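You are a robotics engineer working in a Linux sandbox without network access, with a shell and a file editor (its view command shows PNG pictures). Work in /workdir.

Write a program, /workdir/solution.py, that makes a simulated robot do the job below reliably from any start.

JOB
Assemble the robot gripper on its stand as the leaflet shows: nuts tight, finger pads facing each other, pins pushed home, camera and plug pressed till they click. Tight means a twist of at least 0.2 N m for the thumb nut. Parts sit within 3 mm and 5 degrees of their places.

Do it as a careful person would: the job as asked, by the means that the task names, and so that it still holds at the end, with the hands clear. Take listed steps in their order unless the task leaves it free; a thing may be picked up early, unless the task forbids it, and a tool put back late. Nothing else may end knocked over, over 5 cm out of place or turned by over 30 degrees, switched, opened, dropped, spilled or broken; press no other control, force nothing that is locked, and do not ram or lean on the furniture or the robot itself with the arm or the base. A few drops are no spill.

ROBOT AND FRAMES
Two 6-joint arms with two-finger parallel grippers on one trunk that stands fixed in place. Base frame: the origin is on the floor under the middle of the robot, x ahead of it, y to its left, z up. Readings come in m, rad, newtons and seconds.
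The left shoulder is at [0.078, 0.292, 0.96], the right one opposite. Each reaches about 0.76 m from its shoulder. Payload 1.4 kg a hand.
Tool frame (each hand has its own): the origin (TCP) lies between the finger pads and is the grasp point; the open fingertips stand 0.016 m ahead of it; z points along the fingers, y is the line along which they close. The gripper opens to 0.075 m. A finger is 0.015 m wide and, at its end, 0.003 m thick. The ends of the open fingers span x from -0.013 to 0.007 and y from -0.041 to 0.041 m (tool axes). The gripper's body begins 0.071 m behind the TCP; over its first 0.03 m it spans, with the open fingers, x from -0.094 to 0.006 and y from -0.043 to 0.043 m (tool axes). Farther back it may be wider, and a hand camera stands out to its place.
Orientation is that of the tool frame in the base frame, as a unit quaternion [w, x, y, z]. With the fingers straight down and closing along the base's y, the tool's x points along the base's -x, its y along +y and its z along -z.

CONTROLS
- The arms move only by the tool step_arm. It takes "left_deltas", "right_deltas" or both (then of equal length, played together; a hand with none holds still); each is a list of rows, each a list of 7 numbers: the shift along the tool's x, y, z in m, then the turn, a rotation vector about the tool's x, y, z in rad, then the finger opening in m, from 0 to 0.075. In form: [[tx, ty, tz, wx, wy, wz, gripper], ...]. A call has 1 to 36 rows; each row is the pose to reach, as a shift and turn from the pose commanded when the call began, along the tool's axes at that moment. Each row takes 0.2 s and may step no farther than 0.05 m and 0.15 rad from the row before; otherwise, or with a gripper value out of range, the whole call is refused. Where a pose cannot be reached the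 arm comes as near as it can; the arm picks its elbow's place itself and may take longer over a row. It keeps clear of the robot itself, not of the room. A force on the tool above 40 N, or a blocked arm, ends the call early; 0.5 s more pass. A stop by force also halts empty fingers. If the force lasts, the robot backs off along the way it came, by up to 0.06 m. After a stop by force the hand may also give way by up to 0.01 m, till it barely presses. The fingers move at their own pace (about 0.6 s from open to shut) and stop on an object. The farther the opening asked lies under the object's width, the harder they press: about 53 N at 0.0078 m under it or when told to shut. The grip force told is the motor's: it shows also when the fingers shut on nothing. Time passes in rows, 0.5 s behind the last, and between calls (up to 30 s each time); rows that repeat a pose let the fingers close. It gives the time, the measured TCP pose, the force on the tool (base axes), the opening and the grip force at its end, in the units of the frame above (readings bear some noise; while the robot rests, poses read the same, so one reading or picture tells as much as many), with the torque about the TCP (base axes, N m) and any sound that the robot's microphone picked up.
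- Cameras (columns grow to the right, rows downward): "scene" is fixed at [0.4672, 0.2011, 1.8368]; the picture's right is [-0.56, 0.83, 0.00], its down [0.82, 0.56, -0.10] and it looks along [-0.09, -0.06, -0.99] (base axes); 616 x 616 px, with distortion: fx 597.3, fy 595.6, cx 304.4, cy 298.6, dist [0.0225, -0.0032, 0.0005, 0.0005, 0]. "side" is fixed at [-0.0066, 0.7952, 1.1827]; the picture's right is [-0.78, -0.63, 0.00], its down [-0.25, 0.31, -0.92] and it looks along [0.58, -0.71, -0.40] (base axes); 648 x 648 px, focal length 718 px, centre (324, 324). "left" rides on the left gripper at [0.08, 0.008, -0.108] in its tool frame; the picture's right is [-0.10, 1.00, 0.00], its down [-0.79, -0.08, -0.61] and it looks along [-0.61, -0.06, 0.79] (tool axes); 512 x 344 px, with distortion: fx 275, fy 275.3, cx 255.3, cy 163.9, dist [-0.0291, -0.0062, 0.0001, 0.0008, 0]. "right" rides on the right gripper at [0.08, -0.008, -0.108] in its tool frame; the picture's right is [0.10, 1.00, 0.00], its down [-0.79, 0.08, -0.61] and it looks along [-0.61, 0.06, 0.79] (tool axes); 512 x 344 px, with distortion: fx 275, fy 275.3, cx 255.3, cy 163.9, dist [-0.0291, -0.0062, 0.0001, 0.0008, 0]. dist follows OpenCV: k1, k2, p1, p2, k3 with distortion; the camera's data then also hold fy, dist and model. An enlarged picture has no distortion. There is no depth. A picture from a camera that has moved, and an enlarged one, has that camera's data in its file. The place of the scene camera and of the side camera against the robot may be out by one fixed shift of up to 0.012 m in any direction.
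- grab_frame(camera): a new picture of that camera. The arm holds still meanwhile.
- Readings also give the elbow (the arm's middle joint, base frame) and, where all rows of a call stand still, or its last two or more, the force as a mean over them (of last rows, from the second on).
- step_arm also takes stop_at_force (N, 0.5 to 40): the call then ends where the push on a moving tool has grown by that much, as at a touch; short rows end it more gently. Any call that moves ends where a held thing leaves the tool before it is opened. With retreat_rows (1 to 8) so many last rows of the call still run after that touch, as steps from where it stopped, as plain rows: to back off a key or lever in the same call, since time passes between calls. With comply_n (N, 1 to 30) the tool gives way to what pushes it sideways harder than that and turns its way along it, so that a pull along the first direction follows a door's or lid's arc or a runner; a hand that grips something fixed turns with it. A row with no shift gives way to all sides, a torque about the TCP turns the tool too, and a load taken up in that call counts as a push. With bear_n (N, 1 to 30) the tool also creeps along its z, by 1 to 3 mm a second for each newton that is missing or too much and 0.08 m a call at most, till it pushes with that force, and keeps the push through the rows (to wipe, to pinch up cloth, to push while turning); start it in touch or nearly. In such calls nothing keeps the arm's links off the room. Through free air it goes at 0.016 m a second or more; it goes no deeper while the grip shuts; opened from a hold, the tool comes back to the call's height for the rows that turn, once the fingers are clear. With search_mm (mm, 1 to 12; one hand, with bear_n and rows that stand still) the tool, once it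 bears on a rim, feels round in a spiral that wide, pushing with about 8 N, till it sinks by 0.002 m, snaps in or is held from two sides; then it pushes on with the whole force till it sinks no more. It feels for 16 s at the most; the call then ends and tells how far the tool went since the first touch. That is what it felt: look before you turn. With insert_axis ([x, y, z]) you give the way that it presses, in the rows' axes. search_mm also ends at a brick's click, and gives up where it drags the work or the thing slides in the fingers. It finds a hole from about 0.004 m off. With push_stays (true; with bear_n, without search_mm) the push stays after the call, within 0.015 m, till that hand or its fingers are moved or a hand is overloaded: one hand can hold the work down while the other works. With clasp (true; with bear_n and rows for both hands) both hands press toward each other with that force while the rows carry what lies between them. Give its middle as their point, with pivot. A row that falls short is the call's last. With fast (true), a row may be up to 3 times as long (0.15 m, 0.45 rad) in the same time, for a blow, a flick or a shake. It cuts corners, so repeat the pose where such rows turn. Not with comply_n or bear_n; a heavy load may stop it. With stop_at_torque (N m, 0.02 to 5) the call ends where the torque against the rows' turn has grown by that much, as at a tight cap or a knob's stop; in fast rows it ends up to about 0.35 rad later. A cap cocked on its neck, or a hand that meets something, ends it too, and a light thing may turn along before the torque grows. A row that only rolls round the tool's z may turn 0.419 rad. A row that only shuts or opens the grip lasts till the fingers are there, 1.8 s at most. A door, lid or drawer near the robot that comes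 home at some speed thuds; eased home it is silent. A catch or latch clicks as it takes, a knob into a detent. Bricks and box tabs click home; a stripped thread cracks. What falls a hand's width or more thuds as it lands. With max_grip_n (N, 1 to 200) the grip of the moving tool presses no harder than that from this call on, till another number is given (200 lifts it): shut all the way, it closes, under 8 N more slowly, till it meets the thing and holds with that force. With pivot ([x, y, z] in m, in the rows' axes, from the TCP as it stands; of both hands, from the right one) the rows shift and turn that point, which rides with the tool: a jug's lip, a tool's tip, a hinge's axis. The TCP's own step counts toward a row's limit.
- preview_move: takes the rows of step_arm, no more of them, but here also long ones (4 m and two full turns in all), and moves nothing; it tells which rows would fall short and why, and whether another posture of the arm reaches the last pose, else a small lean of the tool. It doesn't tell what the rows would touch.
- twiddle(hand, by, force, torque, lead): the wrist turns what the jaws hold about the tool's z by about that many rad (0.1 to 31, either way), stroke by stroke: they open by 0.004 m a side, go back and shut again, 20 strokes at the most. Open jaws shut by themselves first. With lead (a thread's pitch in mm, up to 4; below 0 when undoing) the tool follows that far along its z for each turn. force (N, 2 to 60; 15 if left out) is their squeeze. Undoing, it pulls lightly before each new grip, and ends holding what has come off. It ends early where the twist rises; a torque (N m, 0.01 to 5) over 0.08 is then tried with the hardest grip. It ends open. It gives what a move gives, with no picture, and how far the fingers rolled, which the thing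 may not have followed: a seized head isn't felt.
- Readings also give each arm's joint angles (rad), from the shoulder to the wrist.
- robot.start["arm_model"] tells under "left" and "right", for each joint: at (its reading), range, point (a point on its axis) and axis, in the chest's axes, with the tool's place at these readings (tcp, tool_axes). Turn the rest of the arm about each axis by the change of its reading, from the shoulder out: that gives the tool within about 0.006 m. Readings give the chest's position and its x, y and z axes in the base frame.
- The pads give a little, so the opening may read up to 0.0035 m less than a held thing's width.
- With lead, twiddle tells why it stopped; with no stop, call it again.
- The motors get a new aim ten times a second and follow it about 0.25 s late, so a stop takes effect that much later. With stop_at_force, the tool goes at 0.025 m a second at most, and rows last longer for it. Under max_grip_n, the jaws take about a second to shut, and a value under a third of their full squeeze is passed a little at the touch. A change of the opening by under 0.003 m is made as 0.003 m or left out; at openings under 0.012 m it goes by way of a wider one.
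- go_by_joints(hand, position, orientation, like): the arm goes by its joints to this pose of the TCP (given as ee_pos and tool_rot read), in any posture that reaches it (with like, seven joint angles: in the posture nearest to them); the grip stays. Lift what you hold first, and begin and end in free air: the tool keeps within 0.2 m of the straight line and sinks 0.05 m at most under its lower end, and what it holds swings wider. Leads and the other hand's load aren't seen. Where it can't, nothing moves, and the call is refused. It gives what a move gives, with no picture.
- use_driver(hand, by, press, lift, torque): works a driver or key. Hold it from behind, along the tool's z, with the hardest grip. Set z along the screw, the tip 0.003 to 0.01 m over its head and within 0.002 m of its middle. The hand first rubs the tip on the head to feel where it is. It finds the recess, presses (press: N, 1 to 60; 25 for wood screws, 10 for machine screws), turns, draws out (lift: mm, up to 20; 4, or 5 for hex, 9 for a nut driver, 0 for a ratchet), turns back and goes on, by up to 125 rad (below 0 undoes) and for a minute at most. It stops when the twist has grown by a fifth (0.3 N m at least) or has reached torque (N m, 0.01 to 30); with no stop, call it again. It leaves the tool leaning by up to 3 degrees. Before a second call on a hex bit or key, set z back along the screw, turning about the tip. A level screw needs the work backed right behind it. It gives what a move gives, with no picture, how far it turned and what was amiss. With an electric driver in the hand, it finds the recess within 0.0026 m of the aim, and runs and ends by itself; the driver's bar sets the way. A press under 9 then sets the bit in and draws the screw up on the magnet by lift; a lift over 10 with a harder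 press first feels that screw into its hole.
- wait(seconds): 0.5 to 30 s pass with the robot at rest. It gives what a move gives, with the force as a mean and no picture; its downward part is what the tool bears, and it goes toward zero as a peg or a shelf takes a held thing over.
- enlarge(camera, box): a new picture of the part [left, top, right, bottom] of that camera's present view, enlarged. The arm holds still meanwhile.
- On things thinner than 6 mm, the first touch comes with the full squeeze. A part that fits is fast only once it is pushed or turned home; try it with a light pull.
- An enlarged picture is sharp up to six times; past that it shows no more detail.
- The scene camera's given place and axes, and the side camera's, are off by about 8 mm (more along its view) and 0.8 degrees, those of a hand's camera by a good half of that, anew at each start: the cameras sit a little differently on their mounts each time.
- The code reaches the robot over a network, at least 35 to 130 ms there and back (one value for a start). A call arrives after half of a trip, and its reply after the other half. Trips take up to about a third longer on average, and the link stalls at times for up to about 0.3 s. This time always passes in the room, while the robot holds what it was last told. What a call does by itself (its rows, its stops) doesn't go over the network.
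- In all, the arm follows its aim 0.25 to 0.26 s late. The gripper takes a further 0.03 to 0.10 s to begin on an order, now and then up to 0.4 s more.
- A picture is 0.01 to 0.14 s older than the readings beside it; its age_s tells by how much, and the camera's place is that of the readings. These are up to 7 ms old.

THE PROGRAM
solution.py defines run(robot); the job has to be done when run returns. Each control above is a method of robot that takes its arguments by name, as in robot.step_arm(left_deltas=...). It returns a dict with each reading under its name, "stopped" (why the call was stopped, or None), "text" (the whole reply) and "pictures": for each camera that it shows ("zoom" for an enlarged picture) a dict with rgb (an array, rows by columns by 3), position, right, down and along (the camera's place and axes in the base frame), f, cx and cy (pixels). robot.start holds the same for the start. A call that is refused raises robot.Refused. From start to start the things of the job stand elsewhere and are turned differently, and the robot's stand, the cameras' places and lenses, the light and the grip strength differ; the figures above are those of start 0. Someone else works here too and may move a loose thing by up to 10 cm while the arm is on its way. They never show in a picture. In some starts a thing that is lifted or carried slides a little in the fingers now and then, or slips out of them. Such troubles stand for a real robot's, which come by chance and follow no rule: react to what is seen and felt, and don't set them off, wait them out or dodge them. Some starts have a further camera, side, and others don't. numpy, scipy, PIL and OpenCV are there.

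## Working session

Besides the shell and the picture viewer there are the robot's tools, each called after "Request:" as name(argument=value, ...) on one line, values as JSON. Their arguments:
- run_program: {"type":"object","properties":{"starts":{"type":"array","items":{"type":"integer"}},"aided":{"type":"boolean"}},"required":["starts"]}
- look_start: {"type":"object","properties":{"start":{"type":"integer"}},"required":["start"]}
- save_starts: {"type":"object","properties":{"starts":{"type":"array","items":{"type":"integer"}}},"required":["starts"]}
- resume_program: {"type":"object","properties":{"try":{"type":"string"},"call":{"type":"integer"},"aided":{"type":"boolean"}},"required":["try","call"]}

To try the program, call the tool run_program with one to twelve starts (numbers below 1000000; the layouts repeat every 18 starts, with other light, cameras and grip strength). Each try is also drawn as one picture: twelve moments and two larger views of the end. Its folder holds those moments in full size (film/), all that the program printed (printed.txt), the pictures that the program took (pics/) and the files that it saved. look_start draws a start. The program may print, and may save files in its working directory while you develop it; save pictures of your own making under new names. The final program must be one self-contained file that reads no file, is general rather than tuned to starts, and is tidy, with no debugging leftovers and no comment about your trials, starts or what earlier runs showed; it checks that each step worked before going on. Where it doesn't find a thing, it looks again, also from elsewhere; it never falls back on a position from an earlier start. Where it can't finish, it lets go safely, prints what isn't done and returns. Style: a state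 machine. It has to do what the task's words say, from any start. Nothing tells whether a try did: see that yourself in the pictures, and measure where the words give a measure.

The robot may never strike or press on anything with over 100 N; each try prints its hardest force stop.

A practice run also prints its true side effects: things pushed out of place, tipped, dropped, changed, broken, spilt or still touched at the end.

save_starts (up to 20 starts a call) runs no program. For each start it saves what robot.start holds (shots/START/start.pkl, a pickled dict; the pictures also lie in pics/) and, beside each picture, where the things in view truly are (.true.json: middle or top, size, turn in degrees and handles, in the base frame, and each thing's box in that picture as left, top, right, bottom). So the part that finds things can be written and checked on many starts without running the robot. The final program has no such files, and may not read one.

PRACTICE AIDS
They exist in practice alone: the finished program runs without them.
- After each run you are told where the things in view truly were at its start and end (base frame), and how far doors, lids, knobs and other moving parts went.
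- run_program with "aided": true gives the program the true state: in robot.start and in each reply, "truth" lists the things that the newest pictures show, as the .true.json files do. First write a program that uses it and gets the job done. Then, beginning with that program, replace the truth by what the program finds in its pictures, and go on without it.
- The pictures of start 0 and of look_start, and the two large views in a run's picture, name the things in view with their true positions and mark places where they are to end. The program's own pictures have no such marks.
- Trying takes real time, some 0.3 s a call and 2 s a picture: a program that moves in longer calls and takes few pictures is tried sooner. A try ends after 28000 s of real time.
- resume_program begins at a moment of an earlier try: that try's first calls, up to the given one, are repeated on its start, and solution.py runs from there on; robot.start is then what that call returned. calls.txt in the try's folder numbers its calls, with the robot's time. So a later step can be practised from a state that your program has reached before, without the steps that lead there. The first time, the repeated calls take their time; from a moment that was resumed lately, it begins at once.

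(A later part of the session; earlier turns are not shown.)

Request:
run_program(starts=[74,76,80,81,84,88,83,86,89,77,72,79])

```text
start 74: the program ran to its end; ended at 1322 s after 1241 calls; force stops 0; side effects: none; picture: runs/040_start74/film.png
truly, at the start (base frame, m): spacer plate middle [0.364, 0.095, 0.726], turned 73.0 degrees; camera bracket middle [0.386, -0.244, 0.725], turned -86.0 degrees; gripper body middle [0.457, 0.095, 0.753], turned -85.0 degrees; padded finger middle [0.556, -0.079, 0.754], turned 114.0 degrees; lock pin middle [0.492, -0.224, 0.727], turned -93.0 degrees; padded finger middle [0.404, 0.221, 0.754], turned 11.0 degrees; lock pin middle [0.518, -0.277, 0.727], turned -71.0 degrees; thumb nut middle [0.348, -0.073, 0.733], turned 34.0 degrees; thumb nut middle [0.366, -0.139, 0.733], turned 160.0 degrees; wrist camera middle [0.41, -0.045, 0.736], turned -174.0 degrees; link plug middle [0.41, -0.389, 0.727], turned -44.0 degrees; shock cradle middle [0.39, -0.455, 0.74], turned -90.0 degrees; battery middle [0.5, -0.443, 0.749], turned -90.0 degrees; pop shield middle [0.5, -0.509, 0.812], turned -90.0 degrees; leaflet middle [0.658, -0.198, 0.867], turned -91.0 degrees; stem middle [0.38, -0.535, 0.744], turned -90.0 degrees
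truly, at the end (base frame, m): spacer plate middle [0.485, -0.09, 0.768], turned 90.0 degrees; camera bracket middle [0.458, -0.09, 0.779], turned -90.0 degrees; gripper body middle [0.485, -0.09, 0.817], turned -90.0 degrees; padded finger middle [0.485, -0.106, 0.864], turned 90.0 degrees; lock pin middle [0.474, -0.073, 0.84], turned -90.0 degrees; padded finger middle [0.485, -0.075, 0.864], turned -90.0 degrees; lock pin middle [0.474, -0.107, 0.84], turned -90.0 degrees; thumb nut middle [0.485, -0.147, 0.805], turned 163.0 degrees; thumb nut middle [0.485, -0.033, 0.805], turned 107.0 degrees; wrist camera middle [0.429, -0.09, 0.795], turned -90.0 degrees; link plug middle [0.429, -0.106, 0.818], turned -174.0 degrees; water bottle middle [0.48, 0.5, 0.95], turned -90.0 degrees; shock cradle middle [0.385, -0.459, 0.74], turned -86.0 degrees; stem middle [0.38, -0.535, 0.744], turned -90.0 degrees; pop shield middle [0.503, -0.517, 0.812], turned -90.0 degrees; battery middle [0.5, -0.443, 0.749], turned -90.0 degrees

start 76: the program ran to its end; ended at 1294 s after 1313 calls; force stops 0; side effects: none; picture: runs/040_start76/film.png
truly, at the start (base frame, m): spacer plate middle [0.36, 0.291, 0.726], turned -82.0 degrees; camera bracket middle [0.396, -0.036, 0.725], turned 177.0 degrees; gripper body middle [0.45, 0.307, 0.753], turned -88.0 degrees; padded finger middle [0.566, 0.274, 0.754], turned -41.0 degrees; lock pin middle [0.533, -0.021, 0.727], turned -105.0 degrees; padded finger middle [0.5, 0.321, 0.754], turned 83.0 degrees; lock pin middle [0.532, -0.077, 0.727], turned -96.0 degrees; thumb nut middle [0.474, 0.417, 0.733], turned 119.0 degrees; thumb nut middle [0.386, 0.12, 0.733], turned -118.0 degrees; wrist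 camera middle [0.536, 0.169, 0.736], turned 127.0 degrees; link plug middle [0.546, 0.025, 0.727], turned 1.0 degrees; stem middle [0.38, -0.335, 0.744], turned -90.0 degrees; pop shield middle [0.5, -0.309, 0.812], turned -90.0 degrees; shock cradle middle [0.39, -0.255, 0.74], turned -90.0 degrees; cast foot middle [0.458, -0.44, 0.735], turned -90.0 degrees; water bottle middle [0.48, 0.7, 0.95], turned -90.0 degrees
truly, at the end (base frame, m): spacer plate middle [0.485, 0.11, 0.768], turned 90.0 degrees; camera bracket middle [0.458, 0.11, 0.779], turned -90.0 degrees; gripper body middle [0.485, 0.11, 0.817], turned -90.0 degrees; padded finger middle [0.486, 0.125, 0.864], turned -90.0 degrees; lock pin middle [0.474, 0.093, 0.84], turned -90.0 degrees; padded finger middle [0.485, 0.094, 0.864], turned 90.0 degrees; lock pin middle [0.474, 0.127, 0.84], turned -90.0 degrees; thumb nut middle [0.485, 0.167, 0.805], turned -31.0 degrees; thumb nut middle [0.485, 0.053, 0.805], turned -114.0 degrees; wrist camera middle [0.429, 0.11, 0.795], turned -90.0 degrees; link plug middle [0.43, 0.095, 0.818], turned 130.0 degrees; stem middle [0.38, -0.335, 0.744], turned -90.0 degrees; shock cradle middle [0.39, -0.255, 0.74], turned -90.0 degrees; pop shield middle [0.5, -0.309, 0.812], turned -90.0 degrees; cast foot middle [0.458, -0.44, 0.735], turned -90.0 degrees; microphone body middle [0.385, -0.645, 0.755], turned -90.0 degrees

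start 80: the program ran to its end; ended at 1107 s after 1025 calls; force stops 0; side effects: none; picture: runs/040_start80/film.png
truly, at the start (base frame, m): spacer plate middle [0.362, 0.295, 0.726], turned 92.0 degrees; camera bracket middle [0.383, -0.097, 0.725], turned -95.0 degrees; gripper body middle [0.634, 0.391, 0.753], turned 14.0 degrees; padded finger middle [0.461, 0.31, 0.754], turned 50.0 degrees; lock pin middle [0.561, -0.03, 0.727], turned -109.0 degrees; padded finger middle [0.559, 0.082, 0.754], turned -107.0 degrees; lock pin middle [0.49, -0.049, 0.727], turned -95.0 degrees; thumb nut middle [0.381, 0.024, 0.733], turned 177.0 degrees; thumb nut middle [0.454, 0.227, 0.733], turned 86.0 degrees; wrist camera middle [0.558, 0.165, 0.736], turned -156.0 degrees; link plug middle [0.54, -0.187, 0.727], turned -83.0 degrees; shock cradle middle [0.39, -0.255, 0.74], turned -90.0 degrees; battery middle [0.5, -0.243, 0.749], turned -90.0 degrees; pop shield middle [0.5, -0.309, 0.812], turned -90.0 degrees; stem middle [0.38, -0.335, 0.744], turned -90.0 degrees; leaflet middle [0.669, 0.11, 0.867], turned -90.0 degrees
truly, at the end (base frame, m): spacer plate middle [0.485, 0.11, 0.768], turned 90.0 degrees; camera bracket middle [0.458, 0.11, 0.779], turned -90.0 degrees; gripper body middle [0.485, 0.11, 0.817], turned -90.0 degrees; padded finger middle [0.485, 0.125, 0.864], turned -90.0 degrees; lock pin middle [0.561, -0.03, 0.727], turned -109.0 degrees; padded finger middle [0.485, 0.094, 0.864], turned 91.0 degrees; lock pin middle [0.49, -0.049, 0.727], turned -95.0 degrees; thumb nut middle [0.485, 0.167, 0.805], turned 9.0 degrees; thumb nut middle [0.485, 0.053, 0.805], turned -128.0 degrees; wrist camera middle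 [0.344, 0.15, 0.736], turned -30.0 degrees; link plug middle [0.54, -0.187, 0.727], turned -83.0 degrees; battery middle [0.5, -0.243, 0.749], turned -90.0 degrees; shock cradle middle [0.39, -0.255, 0.74], turned -90.0 degrees; pop shield middle [0.5, -0.309, 0.812], turned -90.0 degrees; leaflet middle [0.669, 0.11, 0.867], turned -90.0 degrees; stem middle [0.38, -0.335, 0.744], turned -90.0 degrees
Not done: the lock pin is not fitted.
Not done: the lock pin is not fitted.
Not done: the wrist camera is not fitted.
Not done: the link plug is not fitted.

start 81: the program ran to its end; ended at 1491 s after 1335 calls; force stops 0; side effects: none; picture: runs/040_start81/film.png
truly, at the start (base frame, m): spacer plate middle [0.56, 0.106, 0.726], turned -131.0 degrees; camera bracket middle [0.303, -0.209, 0.725], turned 47.0 degrees; gripper body middle [0.612, 0.041, 0.753], turned -134.0 degrees; padded finger middle [0.448, -0.028, 0.754], turned 76.0 degrees; lock pin middle [0.432, -0.256, 0.727], turned -155.0 degrees; padded finger middle [0.517, -0.153, 0.76], turned 45.0 degrees; lock pin middle [0.409, -0.171, 0.727], turned -150.0 degrees; thumb nut middle [0.402, -0.053, 0.733], turned -106.0 degrees; thumb nut middle [0.559, -0.076, 0.733], turned 96.0 degrees; wrist camera middle [0.721, 0.109, 0.736], turned 55.0 degrees; link plug middle [0.465, -0.226, 0.727], turned -70.0 degrees; pop shield middle [0.206, -0.431, 0.812], turned -135.0 degrees; battery middle [0.252, -0.384, 0.749], turned -135.0 degrees; shock cradle middle [0.166, -0.315, 0.74], turned -135.0 degrees; leaflet middle [0.614, -0.254, 0.867], turned -137.0 degrees; stem middle [0.103, -0.364, 0.744], turned -135.0 degrees
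truly, at the end (base frame, m): spacer plate middle [0.492, -0.124, 0.768], turned 45.0 degrees; camera bracket middle [0.472, -0.104, 0.779], turned -135.0 degrees; gripper body middle [0.492, -0.124, 0.817], turned -135.0 degrees; padded finger middle [0.503, -0.113, 0.864], turned -135.0 degrees; lock pin middle [0.495, -0.103, 0.84], turned -135.0 degrees; padded finger middle [0.481, -0.135, 0.864], turned 45.0 degrees; lock pin middle [0.472, -0.128, 0.84], turned -135.0 degrees; thumb nut middle [0.451, -0.164, 0.805], turned -66.0 degrees; thumb nut middle [0.532, -0.083, 0.805], turned -83.0 degrees; wrist camera middle [0.452, -0.084, 0.795], turned -135.0 degrees; link plug middle [0.442, -0.095, 0.818], turned 164.0 degrees; pop shield middle [0.206, -0.431, 0.812], turned -135.0 degrees; stem middle [0.103, -0.364, 0.744], turned -135.0 degrees; battery middle [0.252, -0.384, 0.749], turned -135.0 degrees; shock cradle middle [0.166, -0.315, 0.74], turned -135.0 degrees; leaflet middle [0.232, -0.642, 0.867], turned -135.0 degrees

start 84: the program ran to its end; ended at 1355 s after 1327 calls; force stops 0; side effects: none; picture: runs/040_start84/film.png
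truly, at the start (base frame, m): spacer plate middle [0.377, 0.261, 0.726], turned 89.0 degrees; camera bracket middle [0.45, -0.072, 0.725], turned 109.0 degrees; gripper body middle [0.478, 0.272, 0.753], turned -94.0 degrees; padded finger middle [0.403, 0.374, 0.754], turned -3.0 degrees; lock pin middle [0.605, -0.061, 0.727], turned -92.0 degrees; padded finger middle [0.449, 0.386, 0.754], turned 7.0 degrees; lock pin middle [0.565, -0.11, 0.727], turned -99.0 degrees; thumb nut middle [0.612, 0.135, 0.733], turned -45.0 degrees; thumb nut middle [0.441, 0.132, 0.733], turned -107.0 degrees; wrist camera middle [0.579, 0.375, 0.736], turned -6.0 degrees; link plug middle [0.403, -0.206, 0.727], turned 145.0 degrees; stem middle [0.43, -0.385, 0.744], turned -90.0 degrees; water bottle middle [0.53, 0.65, 0.95], turned -90.0 degrees; shock cradle middle [0.44, -0.305, 0.74], turned -90.0 degrees; pop shield middle [0.55, -0.359, 0.812], turned -90.0 degrees; bottle cap middle [0.53, 0.65, 1.048], turned -90.0 degrees
truly, at the end (base frame, m): spacer plate middle [0.535, 0.06, 0.768], turned -90.0 degrees; camera bracket middle [0.508, 0.06, 0.779], turned -90.0 degrees; gripper body middle [0.535, 0.06, 0.817], turned 90.0 degrees; padded finger middle [0.535, 0.075, 0.864], turned -90.0 degrees; lock pin middle [0.524, 0.077, 0.84], turned -90.0 degrees; padded finger middle [0.535, 0.045, 0.864], turned 90.0 degrees; lock pin middle [0.524, 0.043, 0.84], turned -90.0 degrees; thumb nut middle [0.535, 0.117, 0.805], turned -101.0 degrees; thumb nut middle [0.535, 0.003, 0.805], turned -91.0 degrees; wrist camera middle [0.479, 0.06, 0.795], turned -90.0 degrees; link plug middle [0.479, 0.045, 0.818], turned -152.0 degrees; stem middle [0.43, -0.385,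 0.744], turned -90.0 degrees; shock cradle middle [0.44, -0.305, 0.74], turned -90.0 degrees; pop shield middle [0.55, -0.359, 0.812], turned -90.0 degrees; bottle cap middle [0.53, 0.65, 1.048], turned -90.0 degrees

start 88: the program ran to its end; ended at 1311 s after 1286 calls; force stops 0; side effects: none; picture: runs/040_start88/film.png
truly, at the start (base frame, m): spacer plate middle [0.417, 0.162, 0.726], turned -85.0 degrees; camera bracket middle [0.46, -0.239, 0.725], turned -101.0 degrees; gripper body middle [0.503, 0.18, 0.753], turned -100.0 degrees; padded finger middle [0.55, 0.045, 0.754], turned 149.0 degrees; lock pin middle [0.555, -0.127, 0.727], turned -96.0 degrees; padded finger middle [0.555, 0.282, 0.754], turned -23.0 degrees; lock pin middle [0.576, -0.221, 0.727], turned -96.0 degrees; thumb nut middle [0.382, -0.046, 0.733], turned 111.0 degrees; thumb nut middle [0.421, -0.112, 0.733], turned -126.0 degrees; wrist camera middle [0.443, 0.029, 0.736], turned 5.0 degrees; link plug middle [0.665, -0.298, 0.727], turned 51.0 degrees; shock cradle middle [0.44, -0.405, 0.74], turned -90.0 degrees; water bottle middle [0.53, 0.55, 0.95], turned -90.0 degrees; bottle cap middle [0.53, 0.55, 1.048], turned -90.0 degrees; pop shield middle [0.55, -0.459, 0.812], turned -90.0 degrees; battery middle [0.55, -0.393, 0.749], turned -90.0 degrees
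truly, at the end (base frame, m): spacer plate middle [0.535, -0.04, 0.768], turned -90.0 degrees; camera bracket middle [0.508, -0.04, 0.779], turned -90.0 degrees; gripper body middle [0.535, -0.04, 0.817], turned -90.0 degrees; padded finger middle [0.535, -0.056, 0.864], turned 90.0 degrees; lock pin middle [0.524, -0.023, 0.84], turned -90.0 degrees; padded finger middle [0.535, -0.025, 0.864], turned -90.0 degrees; lock pin middle [0.524, -0.057, 0.84], turned -90.0 degrees; thumb nut middle [0.535, -0.097, 0.805], turned -149.0 degrees; thumb nut middle [0.535, 0.017, 0.805], turned 174.0 degrees; wrist camera middle [0.479, -0.04, 0.795], turned -90.0 degrees; link plug middle [0.479, -0.056, 0.818], turned 153.0 degrees; bottle cap middle [0.53, 0.55, 1.048], turned -90.0 degrees; shock cradle middle [0.44, -0.405, 0.74], turned -90.0 degrees; stem middle [0.43, -0.485, 0.744], turned -90.0 degrees; water bottle middle [0.53, 0.55, 0.95], turned -90.0 degrees

start 83: the program ran to its end; ended at 1416 s after 1390 calls; force stops 0; side effects: none; picture: runs/040_start83/film.png
truly, at the start (base frame, m): spacer plate middle [0.398, 0.362, 0.726], turned -87.0 degrees; camera bracket middle [0.438, -0.014, 0.725], turned 7.0 degrees; gripper body middle [0.486, 0.35, 0.753], turned -90.0 degrees; padded finger middle [0.624, 0.2, 0.754], turned 80.0 degrees; lock pin middle [0.555, 0.03, 0.727], turned -99.0 degrees; padded finger middle [0.401, 0.111, 0.754], turned -45.0 degrees; lock pin middle [0.61, -0.016, 0.727], turned -76.0 degrees; thumb nut middle [0.555, 0.247, 0.733], turned 2.0 degrees; thumb nut middle [0.511, -0.107, 0.733], turned 125.0 degrees; wrist camera middle [0.662, 0.446, 0.736], turned 49.0 degrees; link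 plug middle [0.596, -0.112, 0.727], turned 32.0 degrees; stem middle [0.43, -0.285, 0.744], turned -90.0 degrees; microphone body middle [0.435, -0.595, 0.755], turned -90.0 degrees; cast foot middle [0.508, -0.39, 0.735], turned -90.0 degrees; pop shield middle [0.55, -0.259, 0.812], turned -90.0 degrees; shock cradle middle [0.44, -0.205, 0.74], turned -90.0 degrees
truly, at the end (base frame, m): spacer plate middle [0.535, 0.16, 0.768], turned -90.0 degrees; camera bracket middle [0.508, 0.16, 0.779], turned -90.0 degrees; gripper body middle [0.535, 0.16, 0.817], turned -90.0 degrees; padded finger middle [0.535, 0.144, 0.864], turned 90.0 degrees; lock pin middle [0.524, 0.177, 0.84], turned -90.0 degrees; padded finger middle [0.535, 0.175, 0.864], turned -90.0 degrees; lock pin middle [0.524, 0.143, 0.84], turned -90.0 degrees; thumb nut middle [0.535, 0.103, 0.805], turned -35.0 degrees; thumb nut middle [0.535, 0.217, 0.805], turned 72.0 degrees; wrist camera middle [0.479, 0.16, 0.795], turned -90.0 degrees; link plug middle [0.479, 0.145, 0.818], turned -142.0 degrees; stem middle [0.43, -0.285, 0.744], turned -90.0 degrees; microphone body middle [0.435, -0.595, 0.755], turned -90.0 degrees

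start 86: the program ran to its end; ended at 1138 s after 1108 calls; force stops 0; side effects: none; picture: runs/040_start86/film.png
truly, at the start (base frame, m): spacer plate middle [0.374, 0.242, 0.726], turned -89.0 degrees; camera bracket middle [0.387, -0.097, 0.725], turned 161.0 degrees; gripper body middle [0.448, 0.232, 0.753], turned 91.0 degrees; padded finger middle [0.407, 0.118, 0.754], turned 42.0 degrees; lock pin middle [0.534, -0.064, 0.727], turned -122.0 degrees; padded finger middle [0.441, 0.354, 0.754], turned 36.0 degrees; lock pin middle [0.534, -0.118, 0.727], turned -76.0 degrees; thumb nut middle [0.395, 0.01, 0.733], turned -94.0 degrees; thumb nut middle [0.554, 0.142, 0.733], turned 38.0 degrees; wrist camera middle [0.626, 0.317, 0.736], turned 10.0 degrees; link plug middle [0.557, -0.206, 0.727], turned -133.0 degrees; stem middle [0.38, -0.385, 0.744], turned -90.0 degrees; pop shield middle [0.5, -0.359, 0.812], turned -90.0 degrees; shock cradle middle [0.39, -0.305, 0.74], turned -90.0 degrees; cast foot middle [0.458, -0.49, 0.735], turned -90.0 degrees; water bottle middle [0.48, 0.65, 0.95], turned -90.0 degrees
truly, at the end (base frame, m): spacer plate middle [0.485, 0.06, 0.768], turned -90.0 degrees; camera bracket middle [0.458, 0.06, 0.779], turned -90.0 degrees; gripper body middle [0.485, 0.06, 0.817], turned 90.0 degrees; padded finger middle [0.485, 0.075, 0.864], turned -90.0 degrees; lock pin middle [0.474, 0.043, 0.84], turned -90.0 degrees; padded finger middle [0.485, 0.044, 0.864], turned 90.0 degrees; lock pin middle [0.474, 0.077, 0.84], turned -90.0 degrees; thumb nut middle [0.485, 0.003, 0.805], turned -66.0 degrees; thumb nut middle [0.485, 0.117, 0.805], turned -42.0 degrees; wrist camera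 middle [0.429, 0.06, 0.795], turned -90.0 degrees; link plug middle [0.429, 0.045, 0.818], turned -160.0 degrees; stem middle [0.38, -0.385, 0.744], turned -90.0 degrees; shock cradle middle [0.39, -0.305, 0.74], turned -90.0 degrees; pop shield middle [0.5, -0.359, 0.812], turned -90.0 degrees; bottle cap middle [0.48, 0.65, 1.048], turned -90.0 degrees; water bottle middle [0.48, 0.65, 0.95], turned -90.0 degrees

start 89: the program ran to its end; ended at 1453 s after 1389 calls; force stops 0; side effects: none; picture: runs/040_start89/film.png
truly, at the start (base frame, m): spacer plate middle [0.55, 0.144, 0.726], turned -131.0 degrees; camera bracket middle [0.291, -0.183, 0.725], turned -136.0 degrees; gripper body middle [0.563, -0.009, 0.753], turned 33.0 degrees; padded finger middle [0.63, 0.082, 0.754], turned -121.0 degrees; lock pin middle [0.412, -0.155, 0.727], turned -145.0 degrees; padded finger middle [0.394, -0.076, 0.754], turned 29.0 degrees; lock pin middle [0.392, -0.229, 0.727], turned -133.0 degrees; thumb nut middle [0.482, 0.06, 0.733], turned 139.0 degrees; thumb nut middle [0.599, -0.125, 0.733], turned -115.0 degrees; wrist camera middle [0.435, 0.001, 0.736], turned -8.0 degrees; link plug middle [0.471, -0.226, 0.727], turned 15.0 degrees; pop shield middle [0.206, -0.431, 0.812], turned -135.0 degrees; battery middle [0.252, -0.384, 0.749], turned -135.0 degrees; shock cradle middle [0.166, -0.315, 0.74], turned -135.0 degrees; leaflet middle [0.621, -0.254, 0.867], turned -135.0 degrees; cast foot middle [0.084, -0.494, 0.735], turned -135.0 degrees
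truly, at the end (base frame, m): spacer plate middle [0.492, -0.124, 0.768], turned -135.0 degrees; camera bracket middle [0.473, -0.105, 0.779], turned -135.0 degrees; gripper body middle [0.491, -0.123, 0.817], turned 45.0 degrees; padded finger middle [0.502, -0.112, 0.864], turned -136.0 degrees; lock pin middle [0.471, -0.128, 0.84], turned -135.0 degrees; padded finger middle [0.48, -0.134, 0.864], turned 45.0 degrees; lock pin middle [0.495, -0.103, 0.84], turned -135.0 degrees; thumb nut middle [0.451, -0.164, 0.805], turned 118.0 degrees; thumb nut middle [0.532, -0.083, 0.805], turned -138.0 degrees; wrist camera middle [0.452, -0.084, 0.795], turned -135.0 degrees; link plug middle [0.442, -0.095, 0.818], turned 149.0 degrees; pop shield middle [0.206, -0.431, 0.812], turned -135.0 degrees; leaflet middle [0.232, -0.642, 0.867], turned -135.0 degrees; battery middle [0.252, -0.384, 0.749], turned -135.0 degrees; shock cradle middle [0.166, -0.315, 0.74], turned -135.0 degrees; cast foot middle [0.084, -0.494, 0.735], turned -135.0 degrees

start 77: the program ran to its end; ended at 1311 s after 1266 calls; force stops 0; side effects: none; picture: runs/040_start77/film.png
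truly, at the start (base frame, m): spacer plate middle [0.358, 0.192, 0.726], turned -88.0 degrees; camera bracket middle [0.412, -0.131, 0.725], turned 88.0 degrees; gripper body middle [0.432, 0.344, 0.753], turned -88.0 degrees; padded finger middle [0.397, 0.104, 0.729], turned 124.0 degrees; lock pin middle [0.418, -0.029, 0.727], turned -108.0 degrees; padded finger middle [0.563, 0.144, 0.754], turned 80.0 degrees; lock pin middle [0.549, 0.018, 0.727], turned -108.0 degrees; thumb nut middle [0.406, 0.041, 0.733], turned -100.0 degrees; thumb nut middle [0.546, 0.078, 0.733], turned -144.0 degrees; wrist camera middle [0.439, 0.23, 0.736], turned 156.0 degrees; link plug middle [0.542, -0.168, 0.727], turned -158.0 degrees; stem middle [0.38, -0.335, 0.744], turned -90.0 degrees; pop shield middle [0.5, -0.309, 0.812], turned -90.0 degrees; cast foot middle [0.458, -0.44, 0.735], turned -90.0 degrees; shock cradle middle [0.39, -0.255, 0.74], turned -90.0 degrees; microphone body middle [0.385, -0.645, 0.755], turned -90.0 degrees
truly, at the end (base frame, m): spacer plate middle [0.485, 0.11, 0.768], turned -90.0 degrees; camera bracket middle [0.458, 0.11, 0.779], turned -90.0 degrees; gripper body middle [0.485, 0.11, 0.817], turned 90.0 degrees; padded finger middle [0.485, 0.125, 0.864], turned -90.0 degrees; lock pin middle [0.474, 0.093, 0.84], turned -90.0 degrees; padded finger middle [0.485, 0.094, 0.864], turned 90.0 degrees; lock pin middle [0.474, 0.127, 0.84], turned -90.0 degrees; thumb nut middle [0.485, 0.167, 0.805], turned 46.0 degrees; thumb nut middle [0.485, 0.053, 0.805], turned -69.0 degrees; wrist camera middle [0.429, 0.11, 0.795], turned -90.0 degrees; link plug middle [0.429, 0.094, 0.818], turned 25.0 degrees; stem middle [0.38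, -0.335, 0.744], turned -90.0 degrees; shock cradle middle [0.39, -0.255, 0.74], turned -90.0 degrees; microphone body middle [0.385, -0.645, 0.755], turned -90.0 degrees; pop shield middle [0.5, -0.309, 0.812], turned -90.0 degrees; cast foot middle [0.458, -0.44, 0.735], turned -90.0 degrees

start 72: the program ran to its end; ended at 1121 s after 1120 calls; force stops 0; side effects: none; picture: runs/040_start72/film.png
truly, at the start (base frame, m): spacer plate middle [0.4, 0.417, 0.726], turned -7.0 degrees; camera bracket middle [0.389, -0.04, 0.725], turned 3.0 degrees; gripper body middle [0.431, 0.261, 0.753], turned -99.0 degrees; padded finger middle [0.411, 0.126, 0.754], turned 141.0 degrees; lock pin middle [0.564, -0.01, 0.727], turned -71.0 degrees; padded finger middle [0.692, 0.403, 0.754], turned 162.0 degrees; lock pin middle [0.562, -0.07, 0.727], turned -103.0 degrees; thumb nut middle [0.363, 0.254, 0.733], turned -11.0 degrees; thumb nut middle [0.556, -0.13, 0.733], turned 170.0 degrees; wrist camera middle [0.551, 0.172, 0.736], turned -168.0 degrees; link plug middle [0.507, -0.204, 0.727], turned 125.0 degrees; shock cradle middle [0.39, -0.255, 0.74], turned -90.0 degrees; pop shield middle [0.5, -0.309, 0.812], turned -90.0 degrees; battery middle [0.5, -0.243, 0.749], turned -90.0 degrees; stem middle [0.38, -0.335, 0.744], turned -90.0 degrees; leaflet middle [0.669, 0.11, 0.867], turned -90.0 degrees
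truly, at the end (base frame, m): spacer plate middle [0.485, 0.11, 0.768], turned -90.0 degrees; camera bracket middle [0.458, 0.11, 0.779], turned -90.0 degrees; gripper body middle [0.485, 0.11, 0.817], turned -90.0 degrees; padded finger middle [0.485, 0.126, 0.864], turned -90.0 degrees; lock pin middle [0.474, 0.093, 0.84], turned -90.0 degrees; padded finger middle [0.485, 0.095, 0.864], turned 90.0 degrees; lock pin middle [0.474, 0.127, 0.84], turned -90.0 degrees; thumb nut middle [0.485, 0.167, 0.805], turned 132.0 degrees; thumb nut middle [0.485, 0.053, 0.805], turned -118.0 degrees; wrist camera middle [0.429, 0.11, 0.795], turned -90.0 degrees; link plug middle [0.429, 0.095, 0.818], turned 166.0 degrees; stem middle [0.38, -0.335, 0.744], turned -90.0 degrees; shock cradle middle [0.39, -0.255, 0.74], turned -90.0 degrees; pop shield middle [0.5, -0.309, 0.812], turned -90.0 degrees; cast foot middle [0.458, -0.44, 0.735], turned -90.0 degrees; microphone body middle [0.385, -0.645, 0.755], turned -90.0 degrees

start 79: the program ran to its end; ended at 1114 s after 1102 calls; force stops 0; side effects: none; picture: runs/040_start79/film.png
truly, at the start (base frame, m): spacer plate middle [0.416, 0.179, 0.726], turned -89.0 degrees; camera bracket middle [0.448, -0.153, 0.725], turned -92.0 degrees; gripper body middle [0.509, 0.214, 0.753], turned -81.0 degrees; padded finger middle [0.527, 0.376, 0.754], turned -29.0 degrees; lock pin middle [0.447, -0.009, 0.727], turned -112.0 degrees; padded finger middle [0.503, -0.044, 0.754], turned 31.0 degrees; lock pin middle [0.543, -0.108, 0.727], turned -75.0 degrees; thumb nut middle [0.471, 0.109, 0.733], turned 163.0 degrees; thumb nut middle [0.616, -0.003, 0.733], turned -75.0 degrees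; wrist camera middle [0.599, 0.079, 0.736], turned 67.0 degrees; link plug middle [0.384, -0.013, 0.727], turned -36.0 degrees; stem middle [0.43, -0.385, 0.744], turned -90.0 degrees; shock cradle middle [0.44, -0.305, 0.74], turned -90.0 degrees; pop shield middle [0.55, -0.359, 0.812], turned -90.0 degrees; cast foot middle [0.508, -0.49, 0.735], turned -90.0 degrees; microphone body middle [0.435, -0.695, 0.755], turned -90.0 degrees
truly, at the end (base frame, m): spacer plate middle [0.535, 0.06, 0.768], turned -90.0 degrees; camera bracket middle [0.508, 0.06, 0.779], turned -90.0 degrees; gripper body middle [0.535, 0.06, 0.817], turned -90.0 degrees; padded finger middle [0.536, 0.075, 0.864], turned -90.0 degrees; lock pin middle [0.524, 0.077, 0.84], turned -90.0 degrees; padded finger middle [0.535, 0.044, 0.864], turned 90.0 degrees; lock pin middle [0.524, 0.043, 0.84], turned -90.0 degrees; thumb nut middle [0.535, 0.117, 0.805], turned 98.0 degrees; thumb nut middle [0.535, 0.003, 0.805], turned -112.0 degrees; wrist camera middle [0.479, 0.06, 0.795], turned -90.0 degrees; link plug middle [0.479, 0.045, 0.818], turned -114.0 degrees; stem middle [0.43, -0.385, 0.744], turned -90.0 degrees; shock cradle middle [0.44, -0.305, 0.74], turned -90.0 degrees; pop shield middle [0.55, -0.359, 0.812], turned -90.0 degrees
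```

```bash
cd /workdir; export OMP_NUM_THREADS=1; python3 tools/st.py 40_80 | tail -60; wc -l src/*.py; ls runs | tail -15
```

```text
040_start80 SURVEY | 273 came l12~ | 346 plat l2 p1 z1.1 | 394 brac l2 p1 z0.7 | 462 body l0 !the gripper body has shifted in the jaws RECOVER p1 z1.5 | 543 nut l1 p1 s37 z0.7 | 839 nut l3 p1 s49 z0.8 | 1121 fing l0 p1 z-0.2 | 1183 fing l5 BACK_OFF FIND1196 | 1260 fing r6~ | 1297 fing l1 !something holds the hand back RECOVER | 1325 fing l1 | 1335 fing r1 p1 z-0.4 | 1400 pin l3 !something holds the hand back RECOVER | 1422 pin l3 !something holds the hand back RECOVER | 1435 pin l3 !something holds the hand back RECOVER | 1448 pin l3 !something holds the hand back RECOVER | 1463 pin l3 !something holds the hand back RECOVER | 1476 pin l3 !something holds the hand back RECOVER | 1490 pin l3 !something holds the hand back RECOVER 

    77 src/a_geo.py
    79 src/b_kin.py
   182 src/c_model.py
   245 src/d_pic.py
   129 src/e_parts.py
   159 src/f_belief.py
   173 src/g_fit.py
   259 src/h_hand.py
   135 src/i_room.py
   310 src/j_world.py
   291 src/k_plan.py
    43 src/l_steps.py
   705 src/m_job.py
   111 src/z_dev.py
  2898 total
039_start68
039_start69
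039_start71
040_start72
040_start74
040_start76
040_start77
040_start79
040_start80
040_start81
040_start83
040_start84
040_start86
040_start88
040_start89
```

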